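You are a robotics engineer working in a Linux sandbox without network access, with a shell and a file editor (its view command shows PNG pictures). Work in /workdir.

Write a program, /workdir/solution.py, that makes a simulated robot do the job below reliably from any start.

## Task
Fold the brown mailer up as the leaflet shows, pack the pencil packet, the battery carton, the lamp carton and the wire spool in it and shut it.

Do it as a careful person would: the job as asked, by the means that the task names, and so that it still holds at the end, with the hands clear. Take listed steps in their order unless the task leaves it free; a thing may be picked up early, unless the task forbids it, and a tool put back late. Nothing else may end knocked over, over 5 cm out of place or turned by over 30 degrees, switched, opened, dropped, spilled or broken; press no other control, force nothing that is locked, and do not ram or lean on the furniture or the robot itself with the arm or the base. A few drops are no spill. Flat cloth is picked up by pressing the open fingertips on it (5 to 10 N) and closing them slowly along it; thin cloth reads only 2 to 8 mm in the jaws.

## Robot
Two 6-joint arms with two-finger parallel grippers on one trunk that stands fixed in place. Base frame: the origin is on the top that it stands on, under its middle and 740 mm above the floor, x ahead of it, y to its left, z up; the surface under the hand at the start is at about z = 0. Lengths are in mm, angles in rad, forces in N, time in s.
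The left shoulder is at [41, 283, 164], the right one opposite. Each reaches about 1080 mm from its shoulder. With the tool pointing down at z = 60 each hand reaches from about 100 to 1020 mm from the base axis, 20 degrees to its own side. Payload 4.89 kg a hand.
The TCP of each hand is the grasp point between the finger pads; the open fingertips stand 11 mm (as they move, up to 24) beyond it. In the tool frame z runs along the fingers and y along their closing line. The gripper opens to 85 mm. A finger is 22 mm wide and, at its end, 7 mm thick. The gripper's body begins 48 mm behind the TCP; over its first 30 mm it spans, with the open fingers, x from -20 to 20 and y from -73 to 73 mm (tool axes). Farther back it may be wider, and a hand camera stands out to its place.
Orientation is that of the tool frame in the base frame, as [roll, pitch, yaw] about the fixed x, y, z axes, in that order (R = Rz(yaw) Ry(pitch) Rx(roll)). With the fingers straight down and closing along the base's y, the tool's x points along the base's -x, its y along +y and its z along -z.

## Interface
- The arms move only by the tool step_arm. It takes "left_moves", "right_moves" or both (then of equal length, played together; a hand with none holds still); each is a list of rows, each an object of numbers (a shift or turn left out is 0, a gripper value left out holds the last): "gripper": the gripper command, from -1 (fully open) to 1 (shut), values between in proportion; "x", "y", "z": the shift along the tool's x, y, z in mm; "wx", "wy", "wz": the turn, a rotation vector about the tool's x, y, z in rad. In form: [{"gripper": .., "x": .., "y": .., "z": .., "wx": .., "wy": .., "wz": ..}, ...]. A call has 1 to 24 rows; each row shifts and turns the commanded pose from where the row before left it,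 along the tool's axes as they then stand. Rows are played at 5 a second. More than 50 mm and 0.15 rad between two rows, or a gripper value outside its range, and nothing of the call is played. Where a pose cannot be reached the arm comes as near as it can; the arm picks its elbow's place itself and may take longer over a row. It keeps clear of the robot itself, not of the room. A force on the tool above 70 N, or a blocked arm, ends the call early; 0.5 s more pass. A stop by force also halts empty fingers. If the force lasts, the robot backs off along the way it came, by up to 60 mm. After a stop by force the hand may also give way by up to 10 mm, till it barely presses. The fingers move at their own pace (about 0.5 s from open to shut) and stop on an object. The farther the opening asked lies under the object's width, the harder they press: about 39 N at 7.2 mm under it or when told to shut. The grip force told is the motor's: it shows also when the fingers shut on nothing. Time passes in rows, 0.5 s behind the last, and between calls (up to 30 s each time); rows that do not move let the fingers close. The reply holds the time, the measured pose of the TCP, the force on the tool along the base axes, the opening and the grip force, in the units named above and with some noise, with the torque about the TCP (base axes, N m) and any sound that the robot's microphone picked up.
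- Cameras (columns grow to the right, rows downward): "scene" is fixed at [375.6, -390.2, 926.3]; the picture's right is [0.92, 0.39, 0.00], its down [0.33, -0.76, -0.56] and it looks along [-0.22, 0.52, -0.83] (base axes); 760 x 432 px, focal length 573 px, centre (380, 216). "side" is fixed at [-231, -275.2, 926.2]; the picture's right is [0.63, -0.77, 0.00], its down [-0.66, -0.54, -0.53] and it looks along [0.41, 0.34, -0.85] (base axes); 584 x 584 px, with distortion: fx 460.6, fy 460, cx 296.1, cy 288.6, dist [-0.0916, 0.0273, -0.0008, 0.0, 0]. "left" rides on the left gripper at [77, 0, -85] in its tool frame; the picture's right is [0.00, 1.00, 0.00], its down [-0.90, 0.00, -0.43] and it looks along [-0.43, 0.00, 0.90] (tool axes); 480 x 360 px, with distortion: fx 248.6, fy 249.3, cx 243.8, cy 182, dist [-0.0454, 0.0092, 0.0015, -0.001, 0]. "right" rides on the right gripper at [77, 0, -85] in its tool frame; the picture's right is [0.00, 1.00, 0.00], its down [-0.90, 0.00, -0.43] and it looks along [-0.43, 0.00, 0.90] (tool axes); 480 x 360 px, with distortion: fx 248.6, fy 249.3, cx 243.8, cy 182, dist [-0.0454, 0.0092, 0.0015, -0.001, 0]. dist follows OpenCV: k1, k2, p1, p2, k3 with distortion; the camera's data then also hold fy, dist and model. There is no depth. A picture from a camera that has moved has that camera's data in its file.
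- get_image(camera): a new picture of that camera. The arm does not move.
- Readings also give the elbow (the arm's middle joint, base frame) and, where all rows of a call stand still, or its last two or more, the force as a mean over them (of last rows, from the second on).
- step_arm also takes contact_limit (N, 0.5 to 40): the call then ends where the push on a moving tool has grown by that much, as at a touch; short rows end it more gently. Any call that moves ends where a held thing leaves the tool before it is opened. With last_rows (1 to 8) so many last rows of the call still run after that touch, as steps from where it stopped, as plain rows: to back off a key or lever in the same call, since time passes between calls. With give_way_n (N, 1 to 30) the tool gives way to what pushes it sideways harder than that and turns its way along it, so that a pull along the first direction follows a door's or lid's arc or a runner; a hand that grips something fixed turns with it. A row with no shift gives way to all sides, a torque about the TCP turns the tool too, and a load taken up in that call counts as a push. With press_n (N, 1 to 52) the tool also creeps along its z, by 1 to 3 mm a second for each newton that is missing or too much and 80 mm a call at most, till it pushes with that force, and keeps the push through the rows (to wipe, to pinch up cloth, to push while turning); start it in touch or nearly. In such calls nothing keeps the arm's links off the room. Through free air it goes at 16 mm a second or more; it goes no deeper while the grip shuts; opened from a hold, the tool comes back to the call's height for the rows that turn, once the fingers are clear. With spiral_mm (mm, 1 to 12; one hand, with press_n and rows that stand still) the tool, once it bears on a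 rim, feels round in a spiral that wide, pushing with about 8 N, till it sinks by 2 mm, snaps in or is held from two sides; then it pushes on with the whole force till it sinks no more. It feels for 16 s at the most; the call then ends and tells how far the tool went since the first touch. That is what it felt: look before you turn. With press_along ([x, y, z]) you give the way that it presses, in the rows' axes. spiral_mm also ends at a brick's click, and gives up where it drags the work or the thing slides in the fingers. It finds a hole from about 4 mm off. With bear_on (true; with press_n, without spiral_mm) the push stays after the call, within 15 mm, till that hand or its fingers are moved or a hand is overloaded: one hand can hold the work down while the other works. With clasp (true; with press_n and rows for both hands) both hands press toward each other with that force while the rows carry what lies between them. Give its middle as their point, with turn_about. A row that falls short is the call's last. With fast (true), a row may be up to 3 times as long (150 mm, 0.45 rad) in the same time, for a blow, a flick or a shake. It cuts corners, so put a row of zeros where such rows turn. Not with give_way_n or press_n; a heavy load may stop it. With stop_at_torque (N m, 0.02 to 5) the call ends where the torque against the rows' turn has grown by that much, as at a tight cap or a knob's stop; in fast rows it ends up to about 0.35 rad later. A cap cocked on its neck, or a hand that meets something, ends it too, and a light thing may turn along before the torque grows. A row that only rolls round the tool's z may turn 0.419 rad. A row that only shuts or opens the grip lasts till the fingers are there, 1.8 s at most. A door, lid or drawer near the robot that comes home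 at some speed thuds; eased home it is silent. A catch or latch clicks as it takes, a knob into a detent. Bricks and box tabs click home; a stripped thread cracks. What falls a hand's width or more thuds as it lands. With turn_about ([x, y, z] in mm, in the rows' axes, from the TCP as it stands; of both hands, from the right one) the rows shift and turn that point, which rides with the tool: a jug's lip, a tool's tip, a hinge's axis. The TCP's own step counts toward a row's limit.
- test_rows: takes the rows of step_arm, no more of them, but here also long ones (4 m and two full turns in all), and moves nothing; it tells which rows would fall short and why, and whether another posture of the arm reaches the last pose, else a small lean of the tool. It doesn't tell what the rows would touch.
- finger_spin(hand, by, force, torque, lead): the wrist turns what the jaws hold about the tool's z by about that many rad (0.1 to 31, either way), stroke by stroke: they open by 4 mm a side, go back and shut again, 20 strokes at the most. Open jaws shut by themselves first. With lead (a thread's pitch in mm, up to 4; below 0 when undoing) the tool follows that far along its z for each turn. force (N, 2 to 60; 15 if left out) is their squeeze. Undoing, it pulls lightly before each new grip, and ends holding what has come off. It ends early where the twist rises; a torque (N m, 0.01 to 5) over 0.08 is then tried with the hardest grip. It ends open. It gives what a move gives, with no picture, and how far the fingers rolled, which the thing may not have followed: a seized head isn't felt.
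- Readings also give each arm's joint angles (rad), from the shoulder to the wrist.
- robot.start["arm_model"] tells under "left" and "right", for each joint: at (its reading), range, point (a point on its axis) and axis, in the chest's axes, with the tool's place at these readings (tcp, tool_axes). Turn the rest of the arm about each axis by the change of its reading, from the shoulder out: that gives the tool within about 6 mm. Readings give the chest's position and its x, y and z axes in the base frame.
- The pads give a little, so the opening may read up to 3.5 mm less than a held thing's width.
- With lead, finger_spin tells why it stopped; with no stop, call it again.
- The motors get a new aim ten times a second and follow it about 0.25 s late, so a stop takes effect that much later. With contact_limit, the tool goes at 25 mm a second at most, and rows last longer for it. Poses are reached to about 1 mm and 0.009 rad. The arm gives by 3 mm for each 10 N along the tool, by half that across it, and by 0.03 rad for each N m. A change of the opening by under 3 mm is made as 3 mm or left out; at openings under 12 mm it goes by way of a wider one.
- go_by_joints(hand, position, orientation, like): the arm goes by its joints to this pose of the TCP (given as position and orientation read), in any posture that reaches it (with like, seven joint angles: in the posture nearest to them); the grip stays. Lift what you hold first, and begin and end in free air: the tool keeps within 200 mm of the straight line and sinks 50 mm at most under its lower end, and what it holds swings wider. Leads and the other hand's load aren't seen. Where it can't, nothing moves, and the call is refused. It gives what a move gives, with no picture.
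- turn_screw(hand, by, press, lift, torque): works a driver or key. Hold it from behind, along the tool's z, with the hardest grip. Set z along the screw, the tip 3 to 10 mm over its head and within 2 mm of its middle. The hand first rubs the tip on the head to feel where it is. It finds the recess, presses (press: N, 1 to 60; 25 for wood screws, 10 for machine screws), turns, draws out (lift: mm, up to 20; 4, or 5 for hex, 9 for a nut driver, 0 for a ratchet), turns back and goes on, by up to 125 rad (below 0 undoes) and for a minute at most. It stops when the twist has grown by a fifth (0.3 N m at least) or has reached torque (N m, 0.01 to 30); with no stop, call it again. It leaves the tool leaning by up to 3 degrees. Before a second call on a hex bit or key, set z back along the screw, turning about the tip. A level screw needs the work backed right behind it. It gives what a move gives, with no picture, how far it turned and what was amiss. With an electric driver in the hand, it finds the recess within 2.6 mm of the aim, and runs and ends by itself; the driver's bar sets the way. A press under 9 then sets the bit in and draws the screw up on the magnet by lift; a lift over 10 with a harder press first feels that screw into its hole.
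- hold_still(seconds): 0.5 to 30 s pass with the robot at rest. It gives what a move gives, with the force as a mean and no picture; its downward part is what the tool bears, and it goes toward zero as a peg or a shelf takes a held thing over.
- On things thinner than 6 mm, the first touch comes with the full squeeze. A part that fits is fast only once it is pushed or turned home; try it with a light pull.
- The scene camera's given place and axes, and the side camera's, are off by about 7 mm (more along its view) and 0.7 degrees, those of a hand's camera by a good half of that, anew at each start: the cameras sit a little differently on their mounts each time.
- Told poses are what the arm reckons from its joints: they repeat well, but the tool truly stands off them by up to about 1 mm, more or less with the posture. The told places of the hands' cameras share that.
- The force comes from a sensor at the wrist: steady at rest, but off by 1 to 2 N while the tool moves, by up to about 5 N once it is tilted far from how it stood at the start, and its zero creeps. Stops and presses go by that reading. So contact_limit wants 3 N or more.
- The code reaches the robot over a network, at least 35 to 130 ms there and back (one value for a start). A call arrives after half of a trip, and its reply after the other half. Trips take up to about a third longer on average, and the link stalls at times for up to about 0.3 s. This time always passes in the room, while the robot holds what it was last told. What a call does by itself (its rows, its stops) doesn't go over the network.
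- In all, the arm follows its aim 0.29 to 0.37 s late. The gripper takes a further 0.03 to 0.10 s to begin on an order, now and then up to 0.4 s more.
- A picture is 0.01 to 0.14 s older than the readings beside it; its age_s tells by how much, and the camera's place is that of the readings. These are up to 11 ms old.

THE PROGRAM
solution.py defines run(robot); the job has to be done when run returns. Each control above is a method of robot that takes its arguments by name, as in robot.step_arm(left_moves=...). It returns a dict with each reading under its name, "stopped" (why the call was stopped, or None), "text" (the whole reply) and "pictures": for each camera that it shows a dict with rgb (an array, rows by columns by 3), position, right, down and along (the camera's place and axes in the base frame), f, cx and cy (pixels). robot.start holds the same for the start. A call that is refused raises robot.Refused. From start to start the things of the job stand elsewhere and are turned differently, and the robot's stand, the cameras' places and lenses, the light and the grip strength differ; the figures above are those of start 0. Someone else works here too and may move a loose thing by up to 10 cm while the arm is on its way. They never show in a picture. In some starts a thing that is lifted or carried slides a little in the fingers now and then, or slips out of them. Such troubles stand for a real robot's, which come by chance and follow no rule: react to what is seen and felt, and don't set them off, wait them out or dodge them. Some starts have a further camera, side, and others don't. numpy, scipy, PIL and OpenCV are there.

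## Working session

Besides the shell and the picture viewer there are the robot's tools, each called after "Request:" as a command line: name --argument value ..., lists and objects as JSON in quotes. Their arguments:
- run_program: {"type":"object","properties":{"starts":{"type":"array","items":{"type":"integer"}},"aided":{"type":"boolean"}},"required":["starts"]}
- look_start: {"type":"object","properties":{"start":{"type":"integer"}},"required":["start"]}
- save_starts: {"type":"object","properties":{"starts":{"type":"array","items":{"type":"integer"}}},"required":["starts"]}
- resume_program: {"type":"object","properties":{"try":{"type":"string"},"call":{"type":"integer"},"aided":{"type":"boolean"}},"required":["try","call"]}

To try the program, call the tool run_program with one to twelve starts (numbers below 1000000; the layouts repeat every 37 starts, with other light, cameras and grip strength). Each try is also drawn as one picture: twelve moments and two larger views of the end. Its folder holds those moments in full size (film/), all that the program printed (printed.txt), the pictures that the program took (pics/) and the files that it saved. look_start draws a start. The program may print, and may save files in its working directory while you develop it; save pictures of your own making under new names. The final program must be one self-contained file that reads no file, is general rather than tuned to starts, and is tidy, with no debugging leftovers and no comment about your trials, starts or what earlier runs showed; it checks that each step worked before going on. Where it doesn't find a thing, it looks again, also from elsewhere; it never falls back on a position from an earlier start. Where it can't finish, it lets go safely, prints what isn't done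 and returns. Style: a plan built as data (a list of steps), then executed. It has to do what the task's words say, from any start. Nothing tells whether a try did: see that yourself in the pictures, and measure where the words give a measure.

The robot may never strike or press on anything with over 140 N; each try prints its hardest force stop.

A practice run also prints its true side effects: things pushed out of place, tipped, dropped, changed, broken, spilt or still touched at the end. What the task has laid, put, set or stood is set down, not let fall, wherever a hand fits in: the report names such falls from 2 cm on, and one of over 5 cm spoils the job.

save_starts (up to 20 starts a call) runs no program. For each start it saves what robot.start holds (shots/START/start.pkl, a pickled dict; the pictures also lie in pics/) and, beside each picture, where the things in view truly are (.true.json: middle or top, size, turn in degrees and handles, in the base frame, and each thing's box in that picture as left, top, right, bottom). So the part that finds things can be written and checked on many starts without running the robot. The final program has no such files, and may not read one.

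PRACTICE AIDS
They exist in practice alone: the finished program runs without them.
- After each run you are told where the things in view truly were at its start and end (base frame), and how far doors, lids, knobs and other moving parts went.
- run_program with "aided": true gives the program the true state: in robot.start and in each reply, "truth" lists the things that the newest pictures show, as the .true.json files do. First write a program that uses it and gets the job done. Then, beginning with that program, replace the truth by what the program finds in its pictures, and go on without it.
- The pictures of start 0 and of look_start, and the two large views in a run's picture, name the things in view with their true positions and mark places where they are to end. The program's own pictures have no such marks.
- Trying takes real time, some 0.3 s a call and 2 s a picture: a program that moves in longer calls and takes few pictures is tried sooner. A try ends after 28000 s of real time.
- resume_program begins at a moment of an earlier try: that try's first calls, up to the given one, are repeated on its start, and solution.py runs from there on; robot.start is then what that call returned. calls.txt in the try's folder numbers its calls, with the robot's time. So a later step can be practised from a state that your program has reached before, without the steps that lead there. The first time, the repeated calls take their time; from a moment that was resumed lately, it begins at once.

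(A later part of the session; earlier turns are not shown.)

```bash
cd /workdir/dev; cat motion.py plan.py
```

```text
"""Fold the brown mailer, pack the four things in it and shut it.

The hands' cameras find the mailer by fitting a jointed model of its panels to its outline, and the things by their
colours. PLAN, at the end, lists the steps; run() carries them out and checks each before the next.
Lengths are in mm and angles in degrees.
"""
import re
from collections import namedtuple

import cv2
import numpy as np

HANDS = ('left', 'right')
SIDE = {'left': 1, 'right': -1}
FINGER = 11.0           # half the width of a finger
OPEN = 85.0
STIFFNESS = (5, 5, 2.8)     # newtons for each mm that a hand gives way


class Trouble(Exception):
    """A step did not go as planned."""


# ---------------------------------------------------------------- poses

def turn(vector):
    """Rotation matrix of a rotation vector in degrees."""
    return cv2.Rodrigues(np.radians(np.array(vector, float)))[0]


def turn_vector(matrix):
    return cv2.Rodrigues(matrix)[0].ravel()


def unit(angle):
    return np.array([np.cos(np.radians(angle)), np.sin(np.radians(angle))])


def wrap(angle, period=360.0):
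    return (angle + period / 2) % period - period / 2


def tip_length(gap):
    """How far the fingertips stand beyond the TCP at this opening."""
    return np.sqrt(57.5 ** 2 - (gap / 2 - 5.7) ** 2) - 33.3


def attitude(pose):
    """Tool axes of a pose: [x, y, z of the fingertips, yaw, lean to x, lean to y, opening]."""
    return turn([-pose[5], pose[4], 0]) @ turn([0, 0, pose[3]]) @ np.diag([-1.0, 1.0, -1.0])


def tool_frame(pose):
    axes = attitude(pose)
    return pose[:3] - tip_length(pose[6]) * axes[:, 2], axes


def raised(pose, z):
    return np.r_[pose[:2], z, pose[3:]]


def with_gap(pose, gap):
    return np.r_[pose[:6], gap]


def backed(pose, distance):
    """The pose drawn back along the fingers."""
    return np.r_[pose[:3] - distance * attitude(pose)[:, 2], pose[3:]]


def resting(pose):
    """Raise a leaning pose so that the lowest corner of the shut fingertips is at its height."""
    axes = attitude(pose)
    return raised(pose, pose[2] + FINGER * abs(axes[2, 0]) + 7.5 * abs(axes[2, 1]))


def read_axes(reading, hand):
    roll, pitch, yaw = np.degrees(reading[hand + '_orientation'])
    return turn([0, 0, yaw]) @ turn([0, pitch, 0]) @ turn([roll, 0, 0])


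class Place:
    """A frame on the table; for the mailer, u points to the lid and v to the left."""

    def __init__(self, x, y, angle):
        self.xy = np.array([x, y], float)
        self.angle = float(angle)
        self.axes = turn([0, 0, angle])[:2, :2]

    def at(self, u, v, z, yaw=0.0, lean=(0.0, 0.0), gap=0.0):
        return np.r_[self.xy + self.axes @ [u, v], z, yaw + self.angle, self.axes @ lean, gap]

    def local(self, point):
        return self.axes.T @ (np.asarray(point)[:2] - self.xy)

    def shifted(self, u, v, turned=0.0):
        return Place(*(self.xy + self.axes @ [u, v]), self.angle + turned)

    def distance(self, other):
        return np.linalg.norm(self.xy - other.xy)

    def toward(self, other, share):
        return Place(*(self.xy + share * (other.xy - self.xy)), self.angle + share * (other.angle - self.angle))


TABLE = Place(0, 0, 0)


# ---------------------------------------------------------------- the two hands

class Hands:
    """Moves the hands through lists of poses and keeps track of where they were sent."""

    def __init__(self, robot):
        self.robot = robot
        self.reading = robot.start
        self.clicks = 0
        self.pressing = set()
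        self.carrying = False
        self.strength = {}
        self.pose = {hand: np.r_[np.zeros(6), OPEN] for hand in HANDS}
        for hand in HANDS:
            self.pose[hand] = self.measured(hand)

    def measured(self, hand):
        axes = read_axes(self.reading, hand)
        back = -axes[:, 2]
        lean = back[:2] * np.degrees(1 / np.sinc(np.arccos(min(back[2], 1.0)) / np.pi))
        camera = turn([lean[1], -lean[0], 0]) @ -axes[:, 0]
        old = self.pose[hand]
        yaw = old[3] + wrap(np.degrees(np.arctan2(camera[1], camera[0])) - old[3])
        return np.r_[self.reading[hand + '_position'] - tip_length(old[6]) * back, yaw, lean, old[6]]

    def force(self, hand):
        return np.array(self.reading[hand + '_force'])

    def opening(self, hand):
        return self.reading[hand + '_gripper_width']

    def move(self, step=45.0, touch=None, **paths):
        """Pass through the poses given for each hand; True if a touch ended the move."""
        self.pressing -= set(paths)
        tracks = {hand: [self.pose[hand]] for hand in paths}
        for goals in zip(*paths.values()):
            count = max(self.rows_needed(tracks[hand][-1], goal, step) for hand, goal in zip(paths, goals))
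            for hand, goal in zip(paths, goals):
                tracks[hand] += list(np.linspace(tracks[hand][-1], goal, count + 1)[1:])
        rows = {hand: [self.row(a, b) for a, b in zip(track, track[1:])] for hand, track in tracks.items()}
        total = len(next(iter(rows.values())))
        for first in range(0, total, 24):
            last = min(first + 24, total)
            call = {hand + '_moves': rows[hand][first:last] for hand in rows}
            if touch:
                call['contact_limit'] = touch
            self.reading = self.robot.step_arm(**call)
            self.clicks += self.reading['text'].count('click')
            for hand in rows:
                self.pose[hand] = tracks[hand][last]
            stopped = self.reading['stopped']
            if stopped:
                done = first + int((re.findall(r'row (\d+)', stopped) or [1])[0])
                for hand in rows:
                    self.pose[hand] = tracks[hand][min(done, total)]
                let_go = 'left the tool' in stopped
                harmless = not self.carrying if let_go else bool(touch)
                self.after_stop(harmless)
                if not harmless:
                    raise Trouble(stopped)
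                if not let_go:
                    return True
                return self.move(step, touch, **{hand: track[min(done, total):] for hand, track in tracks.items()})
            for hand in rows:
                if self.is_astray(hand):
                    self.pose[hand] = self.measured(hand)
                    raise Trouble(f'the {hand} hand fell short of its pose')
        return False

    def after_stop(self, press_again):
        """A stop leaves both hands where they are; one that held the work down takes up its push again."""
        holding = {hand: [self.pose[hand]] for hand in self.pressing}
        for hand in HANDS:
            self.pose[hand] = self.measured(hand) - np.r_[self.force(hand) / STIFFNESS, np.zeros(4)]
        self.pressing = set()
        if holding and press_again:
            self.move(step=4, **holding)
            self.pressing = set(holding)

    def is_astray(self, hand):
        miss = np.linalg.norm(self.measured(hand)[:3] - self.pose[hand][:3])
        return miss > 12 + 0.4 * np.linalg.norm(self.force(hand)) or f'{hand} hand out of reach' in self.reading['text']

    @staticmethod
    def rows_needed(start, goal, step):
        change = goal - start
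        angle = np.hypot(abs(change[3]), np.linalg.norm(change[4:6]))
        length = np.linalg.norm(change[:3])
        longest = length + 0.43 * angle + 0.3 * abs(change[6])
        return int(np.ceil(max(1, length / step, longest / 49, angle / min(7.0, 0.5 * step))))

    @staticmethod
    def row(start, goal):
        (p0, r0), (p1, r1) = tool_frame(start), tool_frame(goal)
        values = np.r_[r0.T @ (p1 - p0), turn_vector(r0.T @ r1)]
        row = dict(zip(('x', 'y', 'z', 'wx', 'wy', 'wz'), map(float, values)))
        row['gripper'] = float(np.clip(1 - goal[6] / 42.6, -1, 1))
        return row

    def settle(self, hand):
        """Let a free hand come to rest, and correct its tracked pose where that has drifted."""
        self.move(**{hand: [self.pose[hand]]})
        drift = self.measured(hand) - self.pose[hand]
        self.pose[hand] = self.pose[hand] + drift * (np.abs(drift) > 1)

    def travel(self, over, **goals):
        """Go up to a height, across, and down to the goals."""
        paths = {}
        for hand, goal in goals.items():
            now = self.pose[hand]
            paths[hand] = [raised(now, max(now[2], over)), raised(goal, max(goal[2], over)), goal]
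        self.move(**paths)

    def lift(self, hand, z):
        self.move(**{hand: [raised(self.pose[hand], z)]})

    def press(self, hand, force=20.0, brace=(0.0, 0.0)):
        """Lower the fingertips onto the card till they hold it down; gives the height they are sent to."""
        pose, zero = self.pose[hand], self.force(hand)
        corner = resting(raised(pose, 0))[2]
        self.move(step=8, **{hand: [raised(pose, corner + z) for z in (9, 6, 4, 2.5, 1)]})
        for tolerance in (3.5, 3.5, 4, 5, 7, 10):
            excess = self.force(hand) - zero - (*brace, force)
            if np.linalg.norm(excess) < tolerance:
                self.pressing.add(hand)
                return self.pose[hand][2] - corner
            self.move(step=3, **{hand: [self.pose[hand] + np.r_[excess / STIFFNESS, np.zeros(4)]]})
        raise Trouble('the card could not be held down')

    def try_grip(self):
        """Learn how hard the fingers squeeze, by shutting them on nothing."""
        self.move(**{hand: [with_gap(self.pose[hand], 0)] * 2 for hand in HANDS})
        self.strength = {hand: self.reading[hand + '_finger_force'] for hand in HANDS}

    def grip(self, hand, least, most):
        """Shut the fingers firmly on something whose thickness lies in this range."""
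        for _ in range(3):
            self.set_gap(hand, 0)
            width = self.opening(hand)
            if self.reading[hand + '_finger_force'] > 0.8 * self.strength[hand]:
                break
            self.set_gap(hand, width + 18)
        if not least <= self.opening(hand) <= most:
            raise Trouble(f'the {hand} fingers shut to {width:.0f} mm')

    def set_gap(self, hand, gap):
        self.move(**{hand: [with_gap(self.pose[hand], gap)]})

    def let_go(self, hand):
        """Set down what the hand carries, open it and draw it back from the work."""
        holding = self.opening(hand) > 1.5 and self.reading[hand + '_finger_force'] > 5
        if holding and self.carrying:
            self.move(step=5, touch=4, **{hand: [raised(self.pose[hand], 3)]})
        self.carrying = False
        if holding:
            self.set_gap(hand, min(self.opening(hand) + 12, OPEN))
        pose = self.pose[hand]
        self.move(step=15, **{hand: [backed(pose, np.clip(250 - pose[2], 0, 100))]})


# ---------------------------------------------------------------- the plan

# A step with an eye (a hand and its vantage) is done once that hand sees each of its folds, which are given with
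# their least and their usual angle. The other steps check their own outcome.
Step = namedtuple('Step', 'what action args eye folds tries', defaults=((), None, None, 3))


def side_folds(hand):
    return {f'{hand} outer wall': (84, 90), f'{hand} wall top': (60, 90), f'{hand} inner wall': (60, 90)}


PLAN = [
    Step('bring the hands out', come_out),
    Step('find the blank', find_blank),
    Step('lift the tuck flap', lift_flap, (), ('left', overhead), {'tuck flap': (30, 55)}, 4),
    Step('lift the lid and the back wall', lift_lid, (), ('left', overhead),
         {'back wall': (20, 32), 'lid': (15, 37), 'tuck flap': (-30, 6)}),
    Step('fold the back wall', push_back_wall, (), ('left', overhead),
         {'back wall': (54, 63), 'lid': (-30, -9), 'tuck flap': (-30, 0)}),
    Step('push the box out', shove_box),
    Step('fold the front wall', raise_front_wall, (), ('right', beside), {'front wall': (64, 75)}),
    Step('fold the right front ear', fold_ear, ('right', -1), ('right', beside), {'right front ear': (66, 82)}),
    Step('fold the right back ear', fold_ear, ('right', 1), ('right', beside), {'right back ear': (66, 82)}),
    Step('fold the left front ear', fold_ear, ('left', -1), ('left', beside), {'left front ear': (66, 82)}),
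    Step('fold the left back ear', fold_ear, ('left', 1), ('left', beside), {'left back ear': (66, 82)}),
    Step('fold the right side', fold_side, ('right',), ('right', beside), side_folds('right')),
    Step('square the left front ear', flatten_ear, (-1,), ('left', beside), {'left front ear': (70, 84)}),
    Step('square the left back ear', flatten_ear, (1,), ('left', beside), {'left back ear': (70, 88)}),
    Step('fold the left side', fold_side, ('left',), ('left', beside), side_folds('left')),
    Step('slide the box to the tray', place_box),
    Step('pack the pencil packet', pack, ('pencil packet', 8, 31, 0), tries=5),
    Step('pack the battery carton', pack, ('battery carton', 24, -33, -9), tries=5),
    Step('make room between them', spread),
    Step('pack the lamp carton', pack, ('lamp carton', 25, 9, -9), tries=5),
    Step('pack the wire spool', pack, ('wire spool', -25, -27, 14, 6, 8), tries=5),
    Step('count the packed things', check_packed),
    Step('fold the right wing', fold_wing, ('right',), ('right', over_lid), {'right wing': (65, 88)}),
    Step('fold the left wing', fold_wing, ('left',), ('left', over_lid), {'left wing': (65, 88)}),
    Step('bend the tuck flap', bend_flap, (), ('right', over_lid), {'lid': (-40, -16), 'tuck flap': (40, 59)}),
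    Step('shut the lid', shut_lid, (), ('left', over_floor), {'lid': (70, 90), 'tuck flap': (0, 90)}),
    Step('press the lid home', press_lid, (), ('right', from_behind), {'lid': (86, 90)}),
    Step('take the hands away', stand_clear),
]


def attempt(job, action, *args):
    """Gives what an action reports as amiss; if it breaks off, the hands let go and that is reported."""
    try:
        return action(*args) or []
    except (Trouble, job.robot.Refused) as trouble:
        for hand in HANDS:
            try:
                job.hands.let_go(hand)
            except (Trouble, job.robot.Refused) as stuck:
                print(f'The {hand} hand could not draw back: {stuck}.')
        return [str(trouble)]


def carry_out(job, step):
    for _ in range(step.tries):
        faults = attempt(job, step.action, job, *step.args)
        if step.eye:
            short = attempt(job, job.check, *step.eye, step.folds)
            faults = short and faults + short
        if not faults:
            return True
        print(f'While trying to {step.what}: {"; ".join(faults)}.')
    return False


def run(robot):
    job = Job(robot)
    for index, step in enumerate(PLAN):
        if not carry_out(job, step):
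            for hand in HANDS:
                attempt(job, job.hands.let_go, hand)
            print('Not done: ' + '; '.join(step.what for step in PLAN[index:]) + '.')
            return
    print('The mailer is folded, packed and shut.')
```

```bash
cd /workdir/dev; mv extra.py old/extra_testrows.py; cat steps.py
```

```text
# ---------------------------------------------------------------- finding the blank

PARKED = {'left': TABLE.at(400, 400, 288), 'right': TABLE.at(400, -120, 288)}
SURVEY = {'left': [TABLE.at(230, 200, 280, 0, (15, 0), OPEN), TABLE.at(230, 110, 260, -90, (0, 0), OPEN),
                   TABLE.at(250, 170, 250, -165, (-10, 0), OPEN)],
          'right': [TABLE.at(240, 130, 250, 170, (-10, 0), OPEN), TABLE.at(230, 190, 260, 90, (0, 0), OPEN),
                    TABLE.at(215, 150, 280, 0, (15, 0), OPEN)]}


def come_out(job):
    """Bring the hands over the leaflet and out from under the shelf."""
    hands = job.hands
    hands.move(**{hand: [raised(hands.pose[hand], 288)] for hand in HANDS})
    hands.move(left=[TABLE.at(400, 260, 288)], right=[PARKED['right']])
    hands.try_grip()


def pads_in_camera(start, hand):
    """The open fingers' pads in the axes of the hand's camera, as it is told to sit."""
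    camera = start['pictures'][hand]
    axes = np.array([camera[name] for name in ('right', 'down', 'along')])
    offset = np.subtract(start[hand + '_position'], camera['position'])
    return [(pad @ read_axes(start, hand).T + offset) @ axes.T for pad in PADS]


def find_blank(job):
    """Look at the flat blank from three sides with each hand, and learn from that how the cameras sit."""
    hands, views, whites = job.hands, {}, {}
    hands.move(right=[PARKED['right']])
    for hand in HANDS:
        pictures = []
        for pose in SURVEY[hand]:
            hands.move(**{hand: [pose]})
            pictures.append(job.picture(hand))
        if hand == 'left':
            hands.move(left=[TABLE.at(340, 260, 288, -60), PARKED['left']])
        whites[hand] = white_of(pictures)
        views[hand] = [View(picture, whites[hand], np.zeros(6)) for picture in pictures]
    card = np.vstack([view.meet(np.argwhere(view.card() > 0.5)[:, ::-1], 3) for view in views['left']])
    guess = search(views['left'], Place(*np.median(card, axis=0)[:2], 0), {}, 120, 180)
    fit = fit_cameras(views, {hand: pads_in_camera(job.robot.start, hand) for hand in HANDS}, guess)
    if fit.share < 0.5:
        raise Trouble('the blank was not made out')
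    job.box = Place(*fit.values[:3])
    job.cameras = {hand: (whites[hand], mount) for hand, mount in zip(HANDS, fit.values[3:].reshape(2, 6))}


# ---------------------------------------------------------------- back wall and front wall

FLAT_PLACE = Place(115, 196, -12)       # where the lid's crease is broken
BACK_PLACE = Place(185, 194, -14)       # the back wall's
WALL_PLACE = Place(263, 194, -14)       # where the front wall, the ears and the right side are folded
SIDE_PLACE = Place(305, 52, -9)         # the left side
SHUT_PLACE = Place(270, 105, -6)        # where the box is packed and shut


def other(hand):
    return 'right' if hand == 'left' else 'left'


def against(box, point, normal, yaw, lean, overlap, gap=0.0):
    """Pose of fingers that touch a panel at a point; normal points from the panel to them.

    Open fingers touch it with the one that stands nearer to the front of the box."""
    pose = box.at(*point, yaw, lean, gap)
    normal = np.r_[box.axes @ normal[:2], normal[2]]
    axes = attitude(pose)
    x, y, z = axes.T @ normal
    pose[:3] += normal * (1.5 + FINGER * abs(x) + (3.75 if gap else 7.5) * abs(y) + overlap * max(z, 0))
    if gap:
        pose[:3] += (gap / 2 + 3.75) * axes[:, 1] * np.sign(axes[:2, 1] @ box.axes[:, 0])
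    return pose


def rub_up(hands, hand, crease, length, yaw, force, first, top):
    """Lift a flat flap by rubbing a fingertip up its edge; the crease's u points out along the flap.

    A first short stroke leaves the edge standing off the table, so that the finger has a safe hold for the
    second. Gives how much farther out than expected the edge was felt."""
    def finger(out, z):
        return crease.at(FINGER + out, 0, z, yaw)

    def push():
        return (hands.force(hand) - zero)[:2] @ crease.axes[:, 0]

    hands.travel(80, **{hand: finger(length + 6, 20)})
    zero = hands.force(hand)
    shift, rest = 0.0, 0
    for _ in range(5):
        reach = length + shift + (5 if rest else 6)
        hands.move(step=8, **{hand: [finger(reach, z) for z in (hands.pose[hand][2], 4, 1.5 if rest else -1)]})
        low = hands.measured(hand)[2]
        while push() < force - 1:
            reach -= min(2.0, (force - push()) / 4)
            if reach < length - 14:
                raise Trouble('the edge of the card was not felt')
            hands.move(step=3, **{hand: [finger(reach, low - 0.1)]})
        if not rest:
            shift = crease.local(hands.measured(hand))[0] - FINGER - length
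        radius = (reach - shift) / unit(rest)[0]
        centre = shift, low - radius * unit(rest)[1]
        angles = np.arange(rest + 5, (top if rest else first) + 1, 5)
        hands.move(step=length / 10, **{hand: [finger(*radius * unit(angle) + centre) for angle in angles]})
        if push() < 1.5:
            force += 1
        elif rest:
            return shift
        else:
            rest = 5
    raise Trouble('the flap kept slipping off the finger')


def push_over(length, top):
    """(distance from the crease, height) of a fingertip that slips behind a lifted flap and pushes it over."""
    radius = 0.73 * length
    angles = np.linspace(90, top, int(top - 80) // 10 + 1)
    arc = [radius * unit(angle) + 1.5 * unit(angle - 90) + (0, 1.5) for angle in angles]
    return [(0.33 * length, radius + 1), (0.13 * length, radius)] + arc


def slide_blank(job):
    """Draw the flat blank to where both hands reach its tuck flap, clear of the leaflet and the tray."""
    hands = job.hands
    hands.travel(250, left=PARKED['left'])
    for _ in range(6):
        job.look('right', overhead)
        box = job.box
        goal = np.array([357 - 0.4 * max(box.angle, 0) - 291 * unit(box.angle)[0], 200 - 0.6 * box.angle])
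        shift = goal - box.xy
        if abs(shift[0]) < 9 and abs(shift[1]) < 16:
            return
        spots = [box.at(u, v, 20, 45 - box.angle)
                 for u, v in ((160, -55), (160, 0), (160, 55), (192, -113), (192, 113), (205, 0))]
        start = min(spots, key=lambda spot: np.linalg.norm(spot[:2] + shift / 2 - (250, 100)))
        hands.travel(120, right=start)
        start[2] = hands.press('right', 12)
        hands.move(step=15, right=[start + np.r_[shift * 1.2, np.zeros(5)]])
        hands.lift('right', 30)
        job.box = Place(*goal, box.angle)
    raise Trouble('the blank could not be drawn into place')


def lift_flap(job):
    """Hold the lid down and stand the tuck flap up, so that there is something to take the blank by."""
    hands = job.hands
    slide_blank(job)
    v = np.clip(-20 - 1.2 * job.box.angle, -40, 10)
    hands.travel(60, right=resting(job.box.at(156, v, 30, 90, (-17, -20))))
    hands.press('right')
    job.confirm('left', overhead)
    job.box = job.box.shifted(rub_up(hands, 'left', job.box.shifted(237, v), 54, 0, 10, 25, 55), 0)
    crease = job.box.shifted(237 + FINGER, v)
    hands.move(step=12, left=[crease.at(d, np.interp(d, [-10, 30], [25, 0]), z) for d, z in push_over(54, 110)])
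    hands.move(step=15, left=[crease.at(30, 25, 45), crease.at(30, 25, 75)])


def lift_lid(job):
    """Take the blank by its tuck flap, draw it into place, and break the creases of the lid and the back wall."""
    hands = job.hands

    def holding(wall, lid, gap=0.0, drawn=6, place=None):
        u, z = (59.3, 1.5) + 63.1 * unit(wall) + 114.6 * unit(lid)
        return backed((place or job.box).at(u, 35, z, -90, (0.25 * wall, 0), gap), drawn)

    def draw(goal, lid, holder, force):
        hands.lift('right', 25)
        hands.move(step=15, right=np.linspace(hands.pose['right'], resting(holder), 6)[1:],
                   left=[holding(0, lid, place=job.box.toward(goal, share)) for share in np.linspace(0.2, 1, 5)])
        job.box = goal
        hands.press('right', force)

    hands.travel(75, left=job.box.at(245, 35, 7, -90, gap=70))
    hands.move(step=4, left=[holding(0, 0, gap) for gap in (30, 18)])
    hands.grip('left', 1.5, 6)
    draw(FLAT_PLACE, 0, FLAT_PLACE.at(80, -55, 25, 30, (-6, -15)), 14)
    hands.move(step=15, left=[holding(0, lid) for lid in np.linspace(7.5, 90, 12)])
    hands.move(step=15, left=[holding(0, lid) for lid in (80, 70, 60, 55)])
    draw(BACK_PLACE, 55, BACK_PLACE.at(-15, -45, 25, 20, (-19, 0)), 30)
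    way = np.linspace((0, 55), (82, 112), 10)
    hands.move(step=15, left=[holding(*angles) for angles in way[1:]])
    hands.move(step=15, left=[holding(*angles) for angles in np.linspace(way[-1], (36, 74), 6)[1:]])
    hands.set_gap('left', 24)
    hands.move(left=[holding(36, 74, 24, 30), holding(36, 76, 24, 70)])


def push_back_wall(job):
    """Push the lid upright from behind, slide down it, and press the back wall over; the right hand stays the lid."""
    hands, box = job.hands, job.box

    def behind(angle, reach, lean, yaw=-140):
        along, normal = np.insert(unit(angle), 1, 0), np.insert(unit(angle - 90), 1, 0)
        return against(box, (59.3, 35, 1.5) + reach * along, normal, yaw, (lean, 0), 0)

    if 'right' not in hands.pressing:
        hands.travel(25, right=resting(box.at(-15, -45, 25, 20, (-19, 0))))
        hands.press('right', 30)
    directions = np.cumsum([job.folds[name] for name in ('back wall', 'lid', 'tuck flap')])
    u, z = (59.3, 1.5) + sum(length * unit(angle) for length, angle in zip((63.1, 114.6, 54), directions))
    rising = [box.at(u + 30, 35, z - 24, -110), box.at(118, 35, 186, -125, (14, 0)), box.at(100, 35, 180, -140, (28, 0))]
    hands.move(left=[raised(rising[0], z + 30)])
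    hands.move(step=20, left=rising)
    hands.move(step=15, left=[box.at(u, 35, z, -135, (lean, 0))
                              for u, z, lean in ((107, 110, 30), (118, 65, 27), (121, 36, 24))])
    way = [behind(angle, 50, np.interp(angle, [56, 95], [24, 32]), np.interp(angle, [56, 95], [-135, -150]))
           for angle in np.linspace(56, 164, 12)]
    hands.move(step=10, left=way)
    hands.move(step=12, left=way[-2:2:-1])
    hands.move(step=12, left=[behind(*point) for point in ((78, 75, 34), (66, 120, 30), (62, 170, 18), (60, 225, 0), (62, 270, 0))])


def shove_box(job):
    """Push the box out to where both hands reach its walls, with the open fingers at the foot of the back wall."""
    hands, box = job.hands, job.box

    def pushing(place, u):
        return place.at(u, -12, 7, 0, (-6, 0), 70)

    hands.travel(15, right=box.at(10, -40, 15, 0, (-6, 0), 30))
    hands.move(right=[pushing(box, 36)])
    hands.move(left=[TABLE.at(390, 210, 285, -90)])
    hands.move(step=15, right=[pushing(box.toward(WALL_PLACE.shifted(1, 5), share), 47) for share in np.linspace(0, 1, 5)])
    job.box = WALL_PLACE
    hands.move(right=[pushing(WALL_PLACE, 20)])
    hands.move(left=[TABLE.at(350, 320, 255, -60)])
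    job.look('right')
    if job.box.distance(WALL_PLACE) > 15 or abs(job.box.angle - WALL_PLACE.angle) > 6:
        raise Trouble('the box did not follow the push')


def raise_front_wall(job):
    hands, box = job.hands, job.box
    hands.move(right=[box.at(-90, -110, 80, 90), box.at(-120, -90, 80, 180)])
    if 'left' not in hands.pressing:
        hands.travel(250, left=box.at(17, 13, 25, -12, (4, 10)))
        hands.press('left', 36, 8 * box.axes[:, 0])
    if job.folds['front wall'] < 30:
        box = job.box = box.shifted(-rub_up(hands, 'right', box.shifted(-59, -55, 180), 60.5, 0, 13, 25, 55), 0)
    else:
        hands.travel(80, right=box.at(-140, -55, 20, 180))
    way = []
    for d, z in push_over(60.5, 166):
        share = np.interp(d, [-10, 30], [1, 0])
        way.append(box.at(-59 - FINGER - d, -55 - 15 * share, z + 2 * share, 180, (0, -18 * share)))
    hands.move(step=10, right=way)
    hands.move(step=12, right=way[-2:1:-1])
    hands.move(step=3, right=[way[1], way[0]])
    hands.move(right=[way[0] + (-10, -20, 40, 0, 0, 0, 0)])
    hands.lift('left', 95)


# ---------------------------------------------------------------- ears and side walls

def hold_floor(job, hand):
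    """Have the other hand hold the box down, on its own side, while this hand works."""
    hands, holder = job.hands, other(hand)
    if holder not in hands.pressing:
        job.look(hand)
        hands.travel(95, **{holder: job.box.at(2, 48 if holder == 'left' else -142, 25)})
        hands.press(holder, 30)
        job.confirm(hand)


# Yaw, lean (along u, outward) and opening of the hand that folds an ear: as it starts, and from half way on.
EAR_ATTITUDES = {('right', -1): ((90, -4, 5, 0), (0, 0, 14, 0)), ('right', 1): ((90, -10, 32, 0), (0, 0, 12, 0)),
                 ('left', -1): ((90, 22, 0, 52), (90, 17, 4, 28)), ('left', 1): ((90, -12, 32, 0), (0, 0, 4, 0))}


def fold_ear(job, hand, end):
    """Push an ear round its crease till it nearly lies on its wall; end is -1 in front, 1 at the back."""
    hold_floor(job, hand)
    hands, box, side = job.hands, job.box, SIDE[hand]
    first, last = np.array(EAR_ATTITUDES[hand, end]) * (-side, 1, side, 1)
    up, inward, out = np.array([[end * 0.34, 0, 0.94], [-end * 0.94, 0, 0.34], [0, side, 0]])

    def finger(angle):
        along, normal = unit(angle) @ [out, inward], unit(angle - 90) @ [out, inward]
        point = (end * 59, side * 94.5, 1.5) + np.interp(angle, [0, 60, 100, 140], [40, 24, 16, 9]) * up + 42 * along
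        yaw, *lean, gap = first + np.interp(angle, [10, 80], [0, 1]) * (last - first)
        return against(box, point, normal, yaw, lean, 16, gap)

    start = finger(-26) + np.r_[box.axes[:, 0] * (-3 if first[3] else 11 * end), 4 * (end < 0), np.zeros(4)]
    outside = start + np.r_[(28 if end > 0 else 0) * box.axes @ out[:2], np.zeros(5)]
    hands.lift(hand, 110)
    hands.travel(110, **{hand: backed(outside, 70) if end > 0 else raised(start, 70)})
    hands.move(step=15, **{hand: [outside, start]})
    hands.move(step=15, **{hand: [finger(angle) for angle in np.linspace(-5, 162, 11)]})
    hands.move(step=15, **{hand: [finger(angle) for angle in (145, 128, 110, 90, 68)] + [backed(finger(60), 80)]})


PALM_SPOT = 22      # where along a side wall the fingertips stand when the leaning hand's palm bears on its top


def rolling(box, side, outer, inner, reach, lean, gap=None, yaw=0):
    """Pose with the inner fingertip on the inner wall, so far from its crease, for these directions of both walls."""
    point = 62.8 * unit(outer) + 7.5 * unit(outer + 12) + reach * unit(inner) + 1.5 * unit(inner - 90) + (0, 1.5)
    point += np.interp(inner, [140, 165], [np.interp(yaw, [0, 45], [7.5, FINGER]), 0]) * unit(-lean)
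    gap = (1.5 - point[0]) / unit(lean)[0] if gap is None else gap
    out, z = point + gap / 2 * unit(-lean)
    share = np.interp(outer, [15, 70], [0, 1])
    return box.at(PALM_SPOT * share, side * (98.2 + out), z + 1.2 * share, -side * yaw, (-7 * share, side * lean), gap)


RAISING = [(0, 56, 47, 14, 0, 90), (0, 60, 42, 22, 0, 90), (0, 64, 36, 28, 0, 90), (0, 68, 26, 28, 0, 90),
< truncated lines 306-313 >
...ift the side wall's end, sweep the outer wall upright and lay the inner wall over the ears."""
    hands, side = job.hands, SIDE[hand]
    shift = rub_up(hands, hand, job.box.shifted(0, side * 168.5, side * 90), 60, -180 * side, 8, 40, 50)
    job.box = job.box.shifted(0, side * shift)
    for point in RAISING:
        hands.move(step=10, **{hand: [rolling(job.box, side, *point)]})


def square_walls(job):
    """Draw the two left ears together with the open fingertips, which stands both walls upright, and bear on them."""
    hands, box = job.hands, job.box

    def tips(gap, sunk):
        return box.at(0, 104, np.interp(gap, [23, 46, 67, 85], [53.5, 61, 65, 67]) - sunk, -90, (0, -8), gap)

    hands.move(left=[raised(hands.pose['left'], 90), tips(OPEN, -25)])
    hands.move(step=5, left=[tips(OPEN, -5), tips(OPEN, 5)])
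    hands.move(left=[tips(gap, 5.5) for gap in np.linspace(80, 25, 12)])
    square_and_ease(hands)


def square_and_ease(hands):
    """Press the left ears down to the floor, then let them rise so far that the side wall fits between the walls."""
    hands.move(step=1.5, left=[raised(hands.pose['left'], 44.0)])
    hands.move(step=1.5, left=[raised(hands.pose['left'], hands.measured('left')[2] + 3.2)])
    hands.pressing.add('left')


def sink_side(job, hand):
    """Swing the inner wall down, squeeze it so that its tabs slide to their slots, and press it home with the palm."""
    hands, box, side = job.hands, job.box, SIDE[hand]

    def astride(middle, z, gap):
        return box.at(PALM_SPOT, side * middle, z, 0, (-36, 0), gap)

    clicks = hands.clicks
    hands.move(step=10, **{hand: [rolling(box, side, *point) for point in SINKING]})
    for squeeze, depth in ((13, 0), (16, -2), (20, -4), (24, -4)):
        for gap, middle in ((31, 84.2), (26, 86.5), (21, 88), (17, 90), (0, 94.5), (14, 95)):
            hands.move(step=10, **{hand: [astride(middle, 24, gap)]})
        gap = max(0.0, 11.5 - 7.2 * squeeze / hands.strength[hand])
        hands.set_gap(hand, gap)
        hands.move(step=3, **{hand: [astride(95, depth, gap)]})
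        if hand == 'right':
            hands.pressing.add(hand)
            square_and_ease(hands)
        hands.move(step=3, **{hand: [astride(95, 12, gap)]})
        hands.set_gap(hand, 16)
        hands.move(step=5, **{hand: [astride(88, 22, 32)]})
        if hands.clicks > clicks:
            return
    hands.move(step=10, **{hand: [rolling(box, side, *point) for point in (RAISING[-4:] + SINKING)[::-1]]})
    raise Trouble(f'the tabs of the {hand} side did not click')


def fold_side(job, hand):
    """Fold a side's outer wall up and its inner wall down over the ears, till its tabs click into the floor."""
    if hand == 'right':
        hold_floor(job, hand)
    else:
        hold_box(job, SIDE_PLACE)
    raise_side(job, hand)
    if hand == 'right':
        square_walls(job)
    sink_side(job, hand)
    if hand == 'right':
        job.hands.lift('left', 100)
    job.hands.lift(hand, 90)
    job.folds.update({'front wall': 90, 'back wall': 90, f'{hand} front ear': 90, f'{hand} back ear': 90})


def hold_box(job, place):
    """Have the right hand take the finished right wall, slide the box to a place and bear on it."""
    hands = job.hands
    if 'right' in hands.pressing and job.box.distance(place) < 15:
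        return
    if 'right' not in hands.pressing:
        job.look('left')
        hands.travel(80, right=job.box.at(0, -94.5, 80, gap=36))
        if hands.move(step=5, touch=10, right=[job.box.at(0, -94.5, 32, gap=36)]):
            raise Trouble('the fingers missed the wall')
        hands.grip('right', 6, 13)
    if place.xy[1] > job.box.xy[1]:
        hands.move(left=[TABLE.at(330, 330, 200, -45)])
    hands.move(step=3, right=[raised(hands.pose['right'], 32.5)])
    hands.move(step=15, right=[job.box.toward(place, share).at(0, -94.5, 32.5) for share in np.linspace(0, 1, 5)])
    job.box = place
    hands.move(step=3, right=[place.at(0, -94.5, 25)])
    hands.pressing.add('right')
    job.confirm('left')


def flatten_ear(job, end):
    """Press a left ear flat on its upright wall, so that it springs back no farther than square."""
    hold_box(job, SIDE_PLACE)
    hands, box = job.hands, job.box
    axes = np.array([[0, 1, 0], [-end, 0, 0]])

    def finger(angle):
        point = (end * 59, 94.5, 24) + 42 * unit(angle) @ axes
        return against(box, point, unit(angle - 90) @ axes, 0, (-18 * end, 4), 0)

    hands.travel(90, left=finger(40))
    hands.move(step=15, left=[finger(angle) for angle in np.linspace(60, 176, 8)])
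    hands.move(step=15, left=[finger(angle) for angle in (150, 128, 110, 90, 68)] + [raised(finger(60), 90)])


# ---------------------------------------------------------------- packing

TRAY_VIEW = TABLE.at(150, -90, 150, -70, gap=OPEN)
SEARCH_VIEWS = [TRAY_VIEW, TABLE.at(190, -110, 250, -70, gap=OPEN), TABLE.at(260, -120, 250, 0, (8, 0), OPEN),
                TABLE.at(190, 90, 250, 0, (8, 0), OPEN)]


def place_box(job):
    """Slide the box to where it is packed, and take the right arm out of the left one's way."""
    hold_box(job, SHUT_PLACE)
    hands = job.hands
    hands.move(step=3, right=[raised(hands.pose['right'], 32)])
    hands.set_gap('right', 24)
    hands.lift('right', 90)
    hands.move(right=[job.box.at(0, -180, 130), TABLE.at(360, -130, 230, -60), TABLE.at(440, -50, 290, -60)])
    job.find_packed()


def seek(job, name):
    """Find a thing that is still to be packed, first on the tray and then round it."""
    job.hands.travel(130, left=job.box.at(-80, 0, 130, gap=OPEN))
    for pose in SEARCH_VIEWS:
        job.hands.move(left=[pose])
        thing = find_thing(job.view('left'), name, 4)
        if thing:
            return thing
    raise Trouble(f'the {name} was not found')


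def free_spot(job, size, u, v):
    """The spot near (u, v) on the floor of the box with the most room for a thing and the fingers beside it."""
    def fill(image, solid, value):
        pixels = solid[:len(solid) // 2, 1::-1] + np.array(image.shape[::-1]) // 2
        return cv2.fillConvexPoly(image, np.round(pixels).astype(np.int32), value)

    def outline(size):
        return disc(size[0], 0) if size[0] == size[1] else block(*size)

    floor = fill(np.zeros((121, 201), np.uint8), block(112, 178, 0), 1)
    for thing in job.packed.values():
        turned = outline(thing.size) @ turn([0, 0, thing.place.angle - job.box.angle]).T
        fill(floor, turned + (*job.box.local(thing.place.xy), 0), 0)
    needed = fill(fill(np.zeros((101, 81), np.uint8), outline(size), 1), block(2 * FINGER, size[1] + 24, 0), 1)
    room = cv2.erode(cv2.distanceTransform(floor, cv2.DIST_L2, 5), needed, borderValue=0)
    us, vs = np.mgrid[-60:61, -100:101]
    merit = np.minimum(room, 4) - 0.15 * np.hypot(us - u, vs - v) - 100 * ((np.abs(us - u) > 8) | (np.abs(vs) > 35))
    return us.flat[merit.argmax()], vs.flat[merit.argmax()]


def pack(job, name, u, v, lean, more_lean=0, turned=0):
    """Take a thing across its width and lay it near (u, v) in the box, the hand leaning away from the nearer wall.

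    The round spool is taken with more lean and set down turned, which keeps the hand off the robot's stand."""
    hands = job.hands

    def holding(place, z, gap=0.0, more=0):
        return resting(place.at(0, 0, z, 0, (lean + more, 0), gap))

    def taking(thing, z):
        angle = 20 if thing.size[0] == thing.size[1] else wrap(thing.place.angle + 90, 180) - 90
        return holding(Place(*thing.place.xy, angle), z, thing.size[1] + 12, more_lean)

    thing = seek(job, name)
    for _ in range(4):
        hands.travel(110, left=taking(thing, 75))
        seen, thing = thing, find_thing(job.view('left'), name, 4)
        if thing and thing.place.distance(seen.place) < 8:
            break
        thing = thing or seek(job, name)
    width = thing.size[1]
    hands.move(left=[taking(thing, 75)])
    if hands.move(step=5, touch=6, left=[taking(thing, 8)]):
        hands.lift('left', 90)
        return check_packed(job, [name])
    hands.grip('left', width - 4, width + 3)
    hands.carrying = True
    spot = job.box.shifted(*free_spot(job, thing.size, u, v), turned)
    hands.travel(85, left=holding(spot.shifted(-60, -40), 85))
    hands.move(left=[holding(spot, 85)])
    spot = spot.shifted(-slipped(job, name, spot, 81), 0)
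    hands.move(step=20, left=[holding(spot, 85), holding(spot, 30)])
    hands.move(step=4, touch=4, left=[holding(spot, 3)])
    hands.carrying = False
    hands.set_gap('left', width + 9)
    hands.lift('left', 90)
    return check_packed(job, [name])


def slipped(job, name, spot, z):
    """How far along its length the held thing sits off the spot over which the hand holds it."""
    held = find_thing(job.view('left'), name, z - 1, spot)
    return float(np.clip(spot.local(held.place.xy)[0], -15, 15)) if held else 0.0


def spread(job):
    """Push the two packed things apart with the backs of the fingers."""
    hands, box = job.hands, job.box

    def between(z, gap):
        return box.at(14, -1, z, 0, (-7, 0), gap)

    hands.move(left=[between(90, 0), between(36, 0)])
    if not hands.move(step=5, touch=5, left=[between(14, 0)]):
        hands.move(left=[between(14, gap) for gap in (20, 40, 64)])
        hands.set_gap('left', 50)
    hands.lift('left', 90)
    job.find_packed()


def check_packed(job, names=THINGS):
    job.find_packed()
    return [f'the {name} is not in the box' for name in names if name not in job.packed]


# ---------------------------------------------------------------- the lid

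HINGE = np.array([61.0, 64.6])      # the lid's crease on the upright back wall
LID = 114.6


def hold_lid(job, hand):
    """Slip the fingers down over the tuck flap and take the lid by its end, upright."""
    hands, side = job.hands, SIDE[hand]
    if hand in hands.pressing:
        return
    if other(hand) in hands.pressing:
        hands.set_gap(other(hand), 50)
        hands.lift(other(hand), 250)
        hands.move(**{other(hand): [job.box.at(60, -170 * side, 250)]})
    job.look('left')
    box = job.box

    def over(u, z, gap):
        return box.at(u, side * 58, HINGE[1] + LID + z, -90 * side, (0, 8 * side), gap)

    hands.move(left=[box.at(0, 150, 250, -45) if hand == 'left' else box.at(70, 170, 200)], right=[box.at(90, -170, 220)])
    hands.travel(HINGE[1] + LID + 70, **{hand: over(82, 70, OPEN)})
    hands.move(step=15, **{hand: [over(82, 25, OPEN)]})
    hands.move(step=5, **{hand: [over(72, 20, 45), over(HINGE[0], 15, 16)]})
    hands.move(step=6, **{hand: [over(HINGE[0], -11, 16)]})
    hands.grip(hand, 1.5, 6)
    hands.move(step=2, **{hand: [over(HINGE[0], -14, 0)]})
    hands.pressing.add(hand)
    job.folds['lid'] = 0.0


def fold_wing(job, hand):
    """Push a wing of the upright lid round its crease and press it flat on the lid."""
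    hold_lid(job, other(hand))
    hands, box, side = job.hands, job.box, SIDE[hand]
    axes = np.array([[0, side, 0], [-1, 0, 0]])

    def finger(angle):
        point = (HINGE[0], side * 87, HINGE[1] + 68) + 41 * unit(angle) @ axes
        lean = (np.interp(angle, [30, 120], [0, -18]), side * np.interp(angle, [60, 150], [20, 12]))
        return against(box, point, unit(angle - 90) @ axes, 0, lean, 18)

    hands.travel(190, **{hand: finger(-28)})
    hands.move(step=15, **{hand: [finger(angle) for angle in np.linspace(-8, 178, 12)]})
    hands.move(step=15, **{hand: [finger(angle) for angle in (150, 128, 110, 90, 72)]})
    hands.move(step=15, **{hand: [box.at(45, side * 135, 150, 0, (0, side * 8))]})
    hands.move(**{hand: [box.at(62, side * 120, 215)]})


def flap_point(lid, flap, reach):
    """(u, z) of a point on the tuck flap, for these directions of the lid and the flap."""
    return HINGE + LID * unit(lid) + reach * unit(flap)


def steady_box(job):
    """Bear on the outer edge of the left wall, clear of the lid's way."""
    hands = job.hands
    if 'left' not in hands.pressing:
        hands.move(left=[job.box.at(40, 170, max(220, hands.pose['left'][2]))])
        job.confirm('left')
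        hands.travel(110, left=job.box.at(-10, 102, 80, -90, (0, 24)))
        hands.move(step=3, left=[job.box.at(-10, 102, 58, -90, (0, 24))])
        hands.pressing.add('left')


def bend_flap(job):
    """With the right fingers on the tuck flap alone, tip the lid back and the flap forward."""
    hold_lid(job, 'right')
    hands, box = job.hands, job.box

    def holding(lid, flap, gap=0.0, reach=26):
        u, z = flap_point(lid, flap, reach)
        return box.at(u, -40, z, 90, (90 - flap, 0), gap)

    hands.set_gap('right', 16)
    hands.move(step=10, right=[holding(90, 90, 16)])
    hands.grip('right', 1.5, 6)
    steady_box(job)
    hands.move(step=14, right=[holding(90 - 62 * share, 90 + 56 * share) for share in np.linspace(0.125, 1, 8)])
    hands.move(step=14, right=[holding(lid, flap) for lid, flap in ((45, 140), (60, 135), (75, 135))])
    hands.set_gap('right', 40)
    hands.move(right=[holding(75, 135, 40, 85)])


def closing(box, lid, bend, reach, lean):
    """Pose with one fingertip on the outside of the bent tuck flap and the other behind or on the lid."""
    point = flap_point(lid, lid + bend, reach) + 1.5 * unit(lid + bend - 90)
    across = unit(-lean)
    slope = across @ unit(lid - 90)
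    gap = min(62.0, (1.5 - (point - HINGE) @ unit(lid - 90)) / max(slope, 0.01))
    u, z = point + gap / 2 * across
    return box.at(u, -25, z, 90, (lean, 0), gap)


def seating(box, lid, along, lean, gap):
    """Pose with the rear fingertip on the lid, so far from its crease."""
    u, z = HINGE + along * unit(lid) + 1.5 * unit(lid - 90) - gap / 2 * unit(-lean)
    return box.at(u, -25, z, 90, (lean, 0), gap)


CLOSING = [(62, 50, 40, 10), (80, 60, 40, 10), (95, 66, 40, 10), (108, 76, 40, 8), (118, 90, 39, 4),
           (126, 102, 37, -2), (135, 110, 35, -8), (145, 112, 33, -14), (153, 112, 31, -18), (159, 111, 29, -20)]
SEATING = [(162, 78, -20, 46), (165, 80, -14, 52), (170, 84, -7, 58), (175, 88, 0, 62), (178, 88, 0, 62), (181, 88, 0, 62)]


def shut_lid(job):
    """Bring the lid down with its flap curled in behind the front wall."""
    steady_box(job)
    hands, box = job.hands, job.box
    hands.travel(255, right=closing(box, *CLOSING[0]) + np.r_[box.axes @ (28, 0), np.zeros(5)])
    for point in CLOSING:
        hands.move(step=10, right=[closing(box, *point)])
    for point in SEATING:
        hands.move(step=8, right=[seating(box, *point)])
    hands.lift('right', 90)
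    hands.lift('left', 100)
    hands.move(right=[box.at(60, -150, 150, 90)])


def press_lid(job):
    """Press the lid's front edge right down."""
    hands, box = job.hands, job.box
    hands.move(left=[box.at(40, 200, 200)])
    hands.travel(125, right=box.at(-42, 0, 85, 90))
    hands.move(step=3, right=[box.at(-42, 0, 60.5, 90)])
    hands.lift('right', 125)


def stand_clear(job):
    job.hands.move(right=[job.box.at(20, -30, 200, 90), job.box.at(60, -180, 200)])
```

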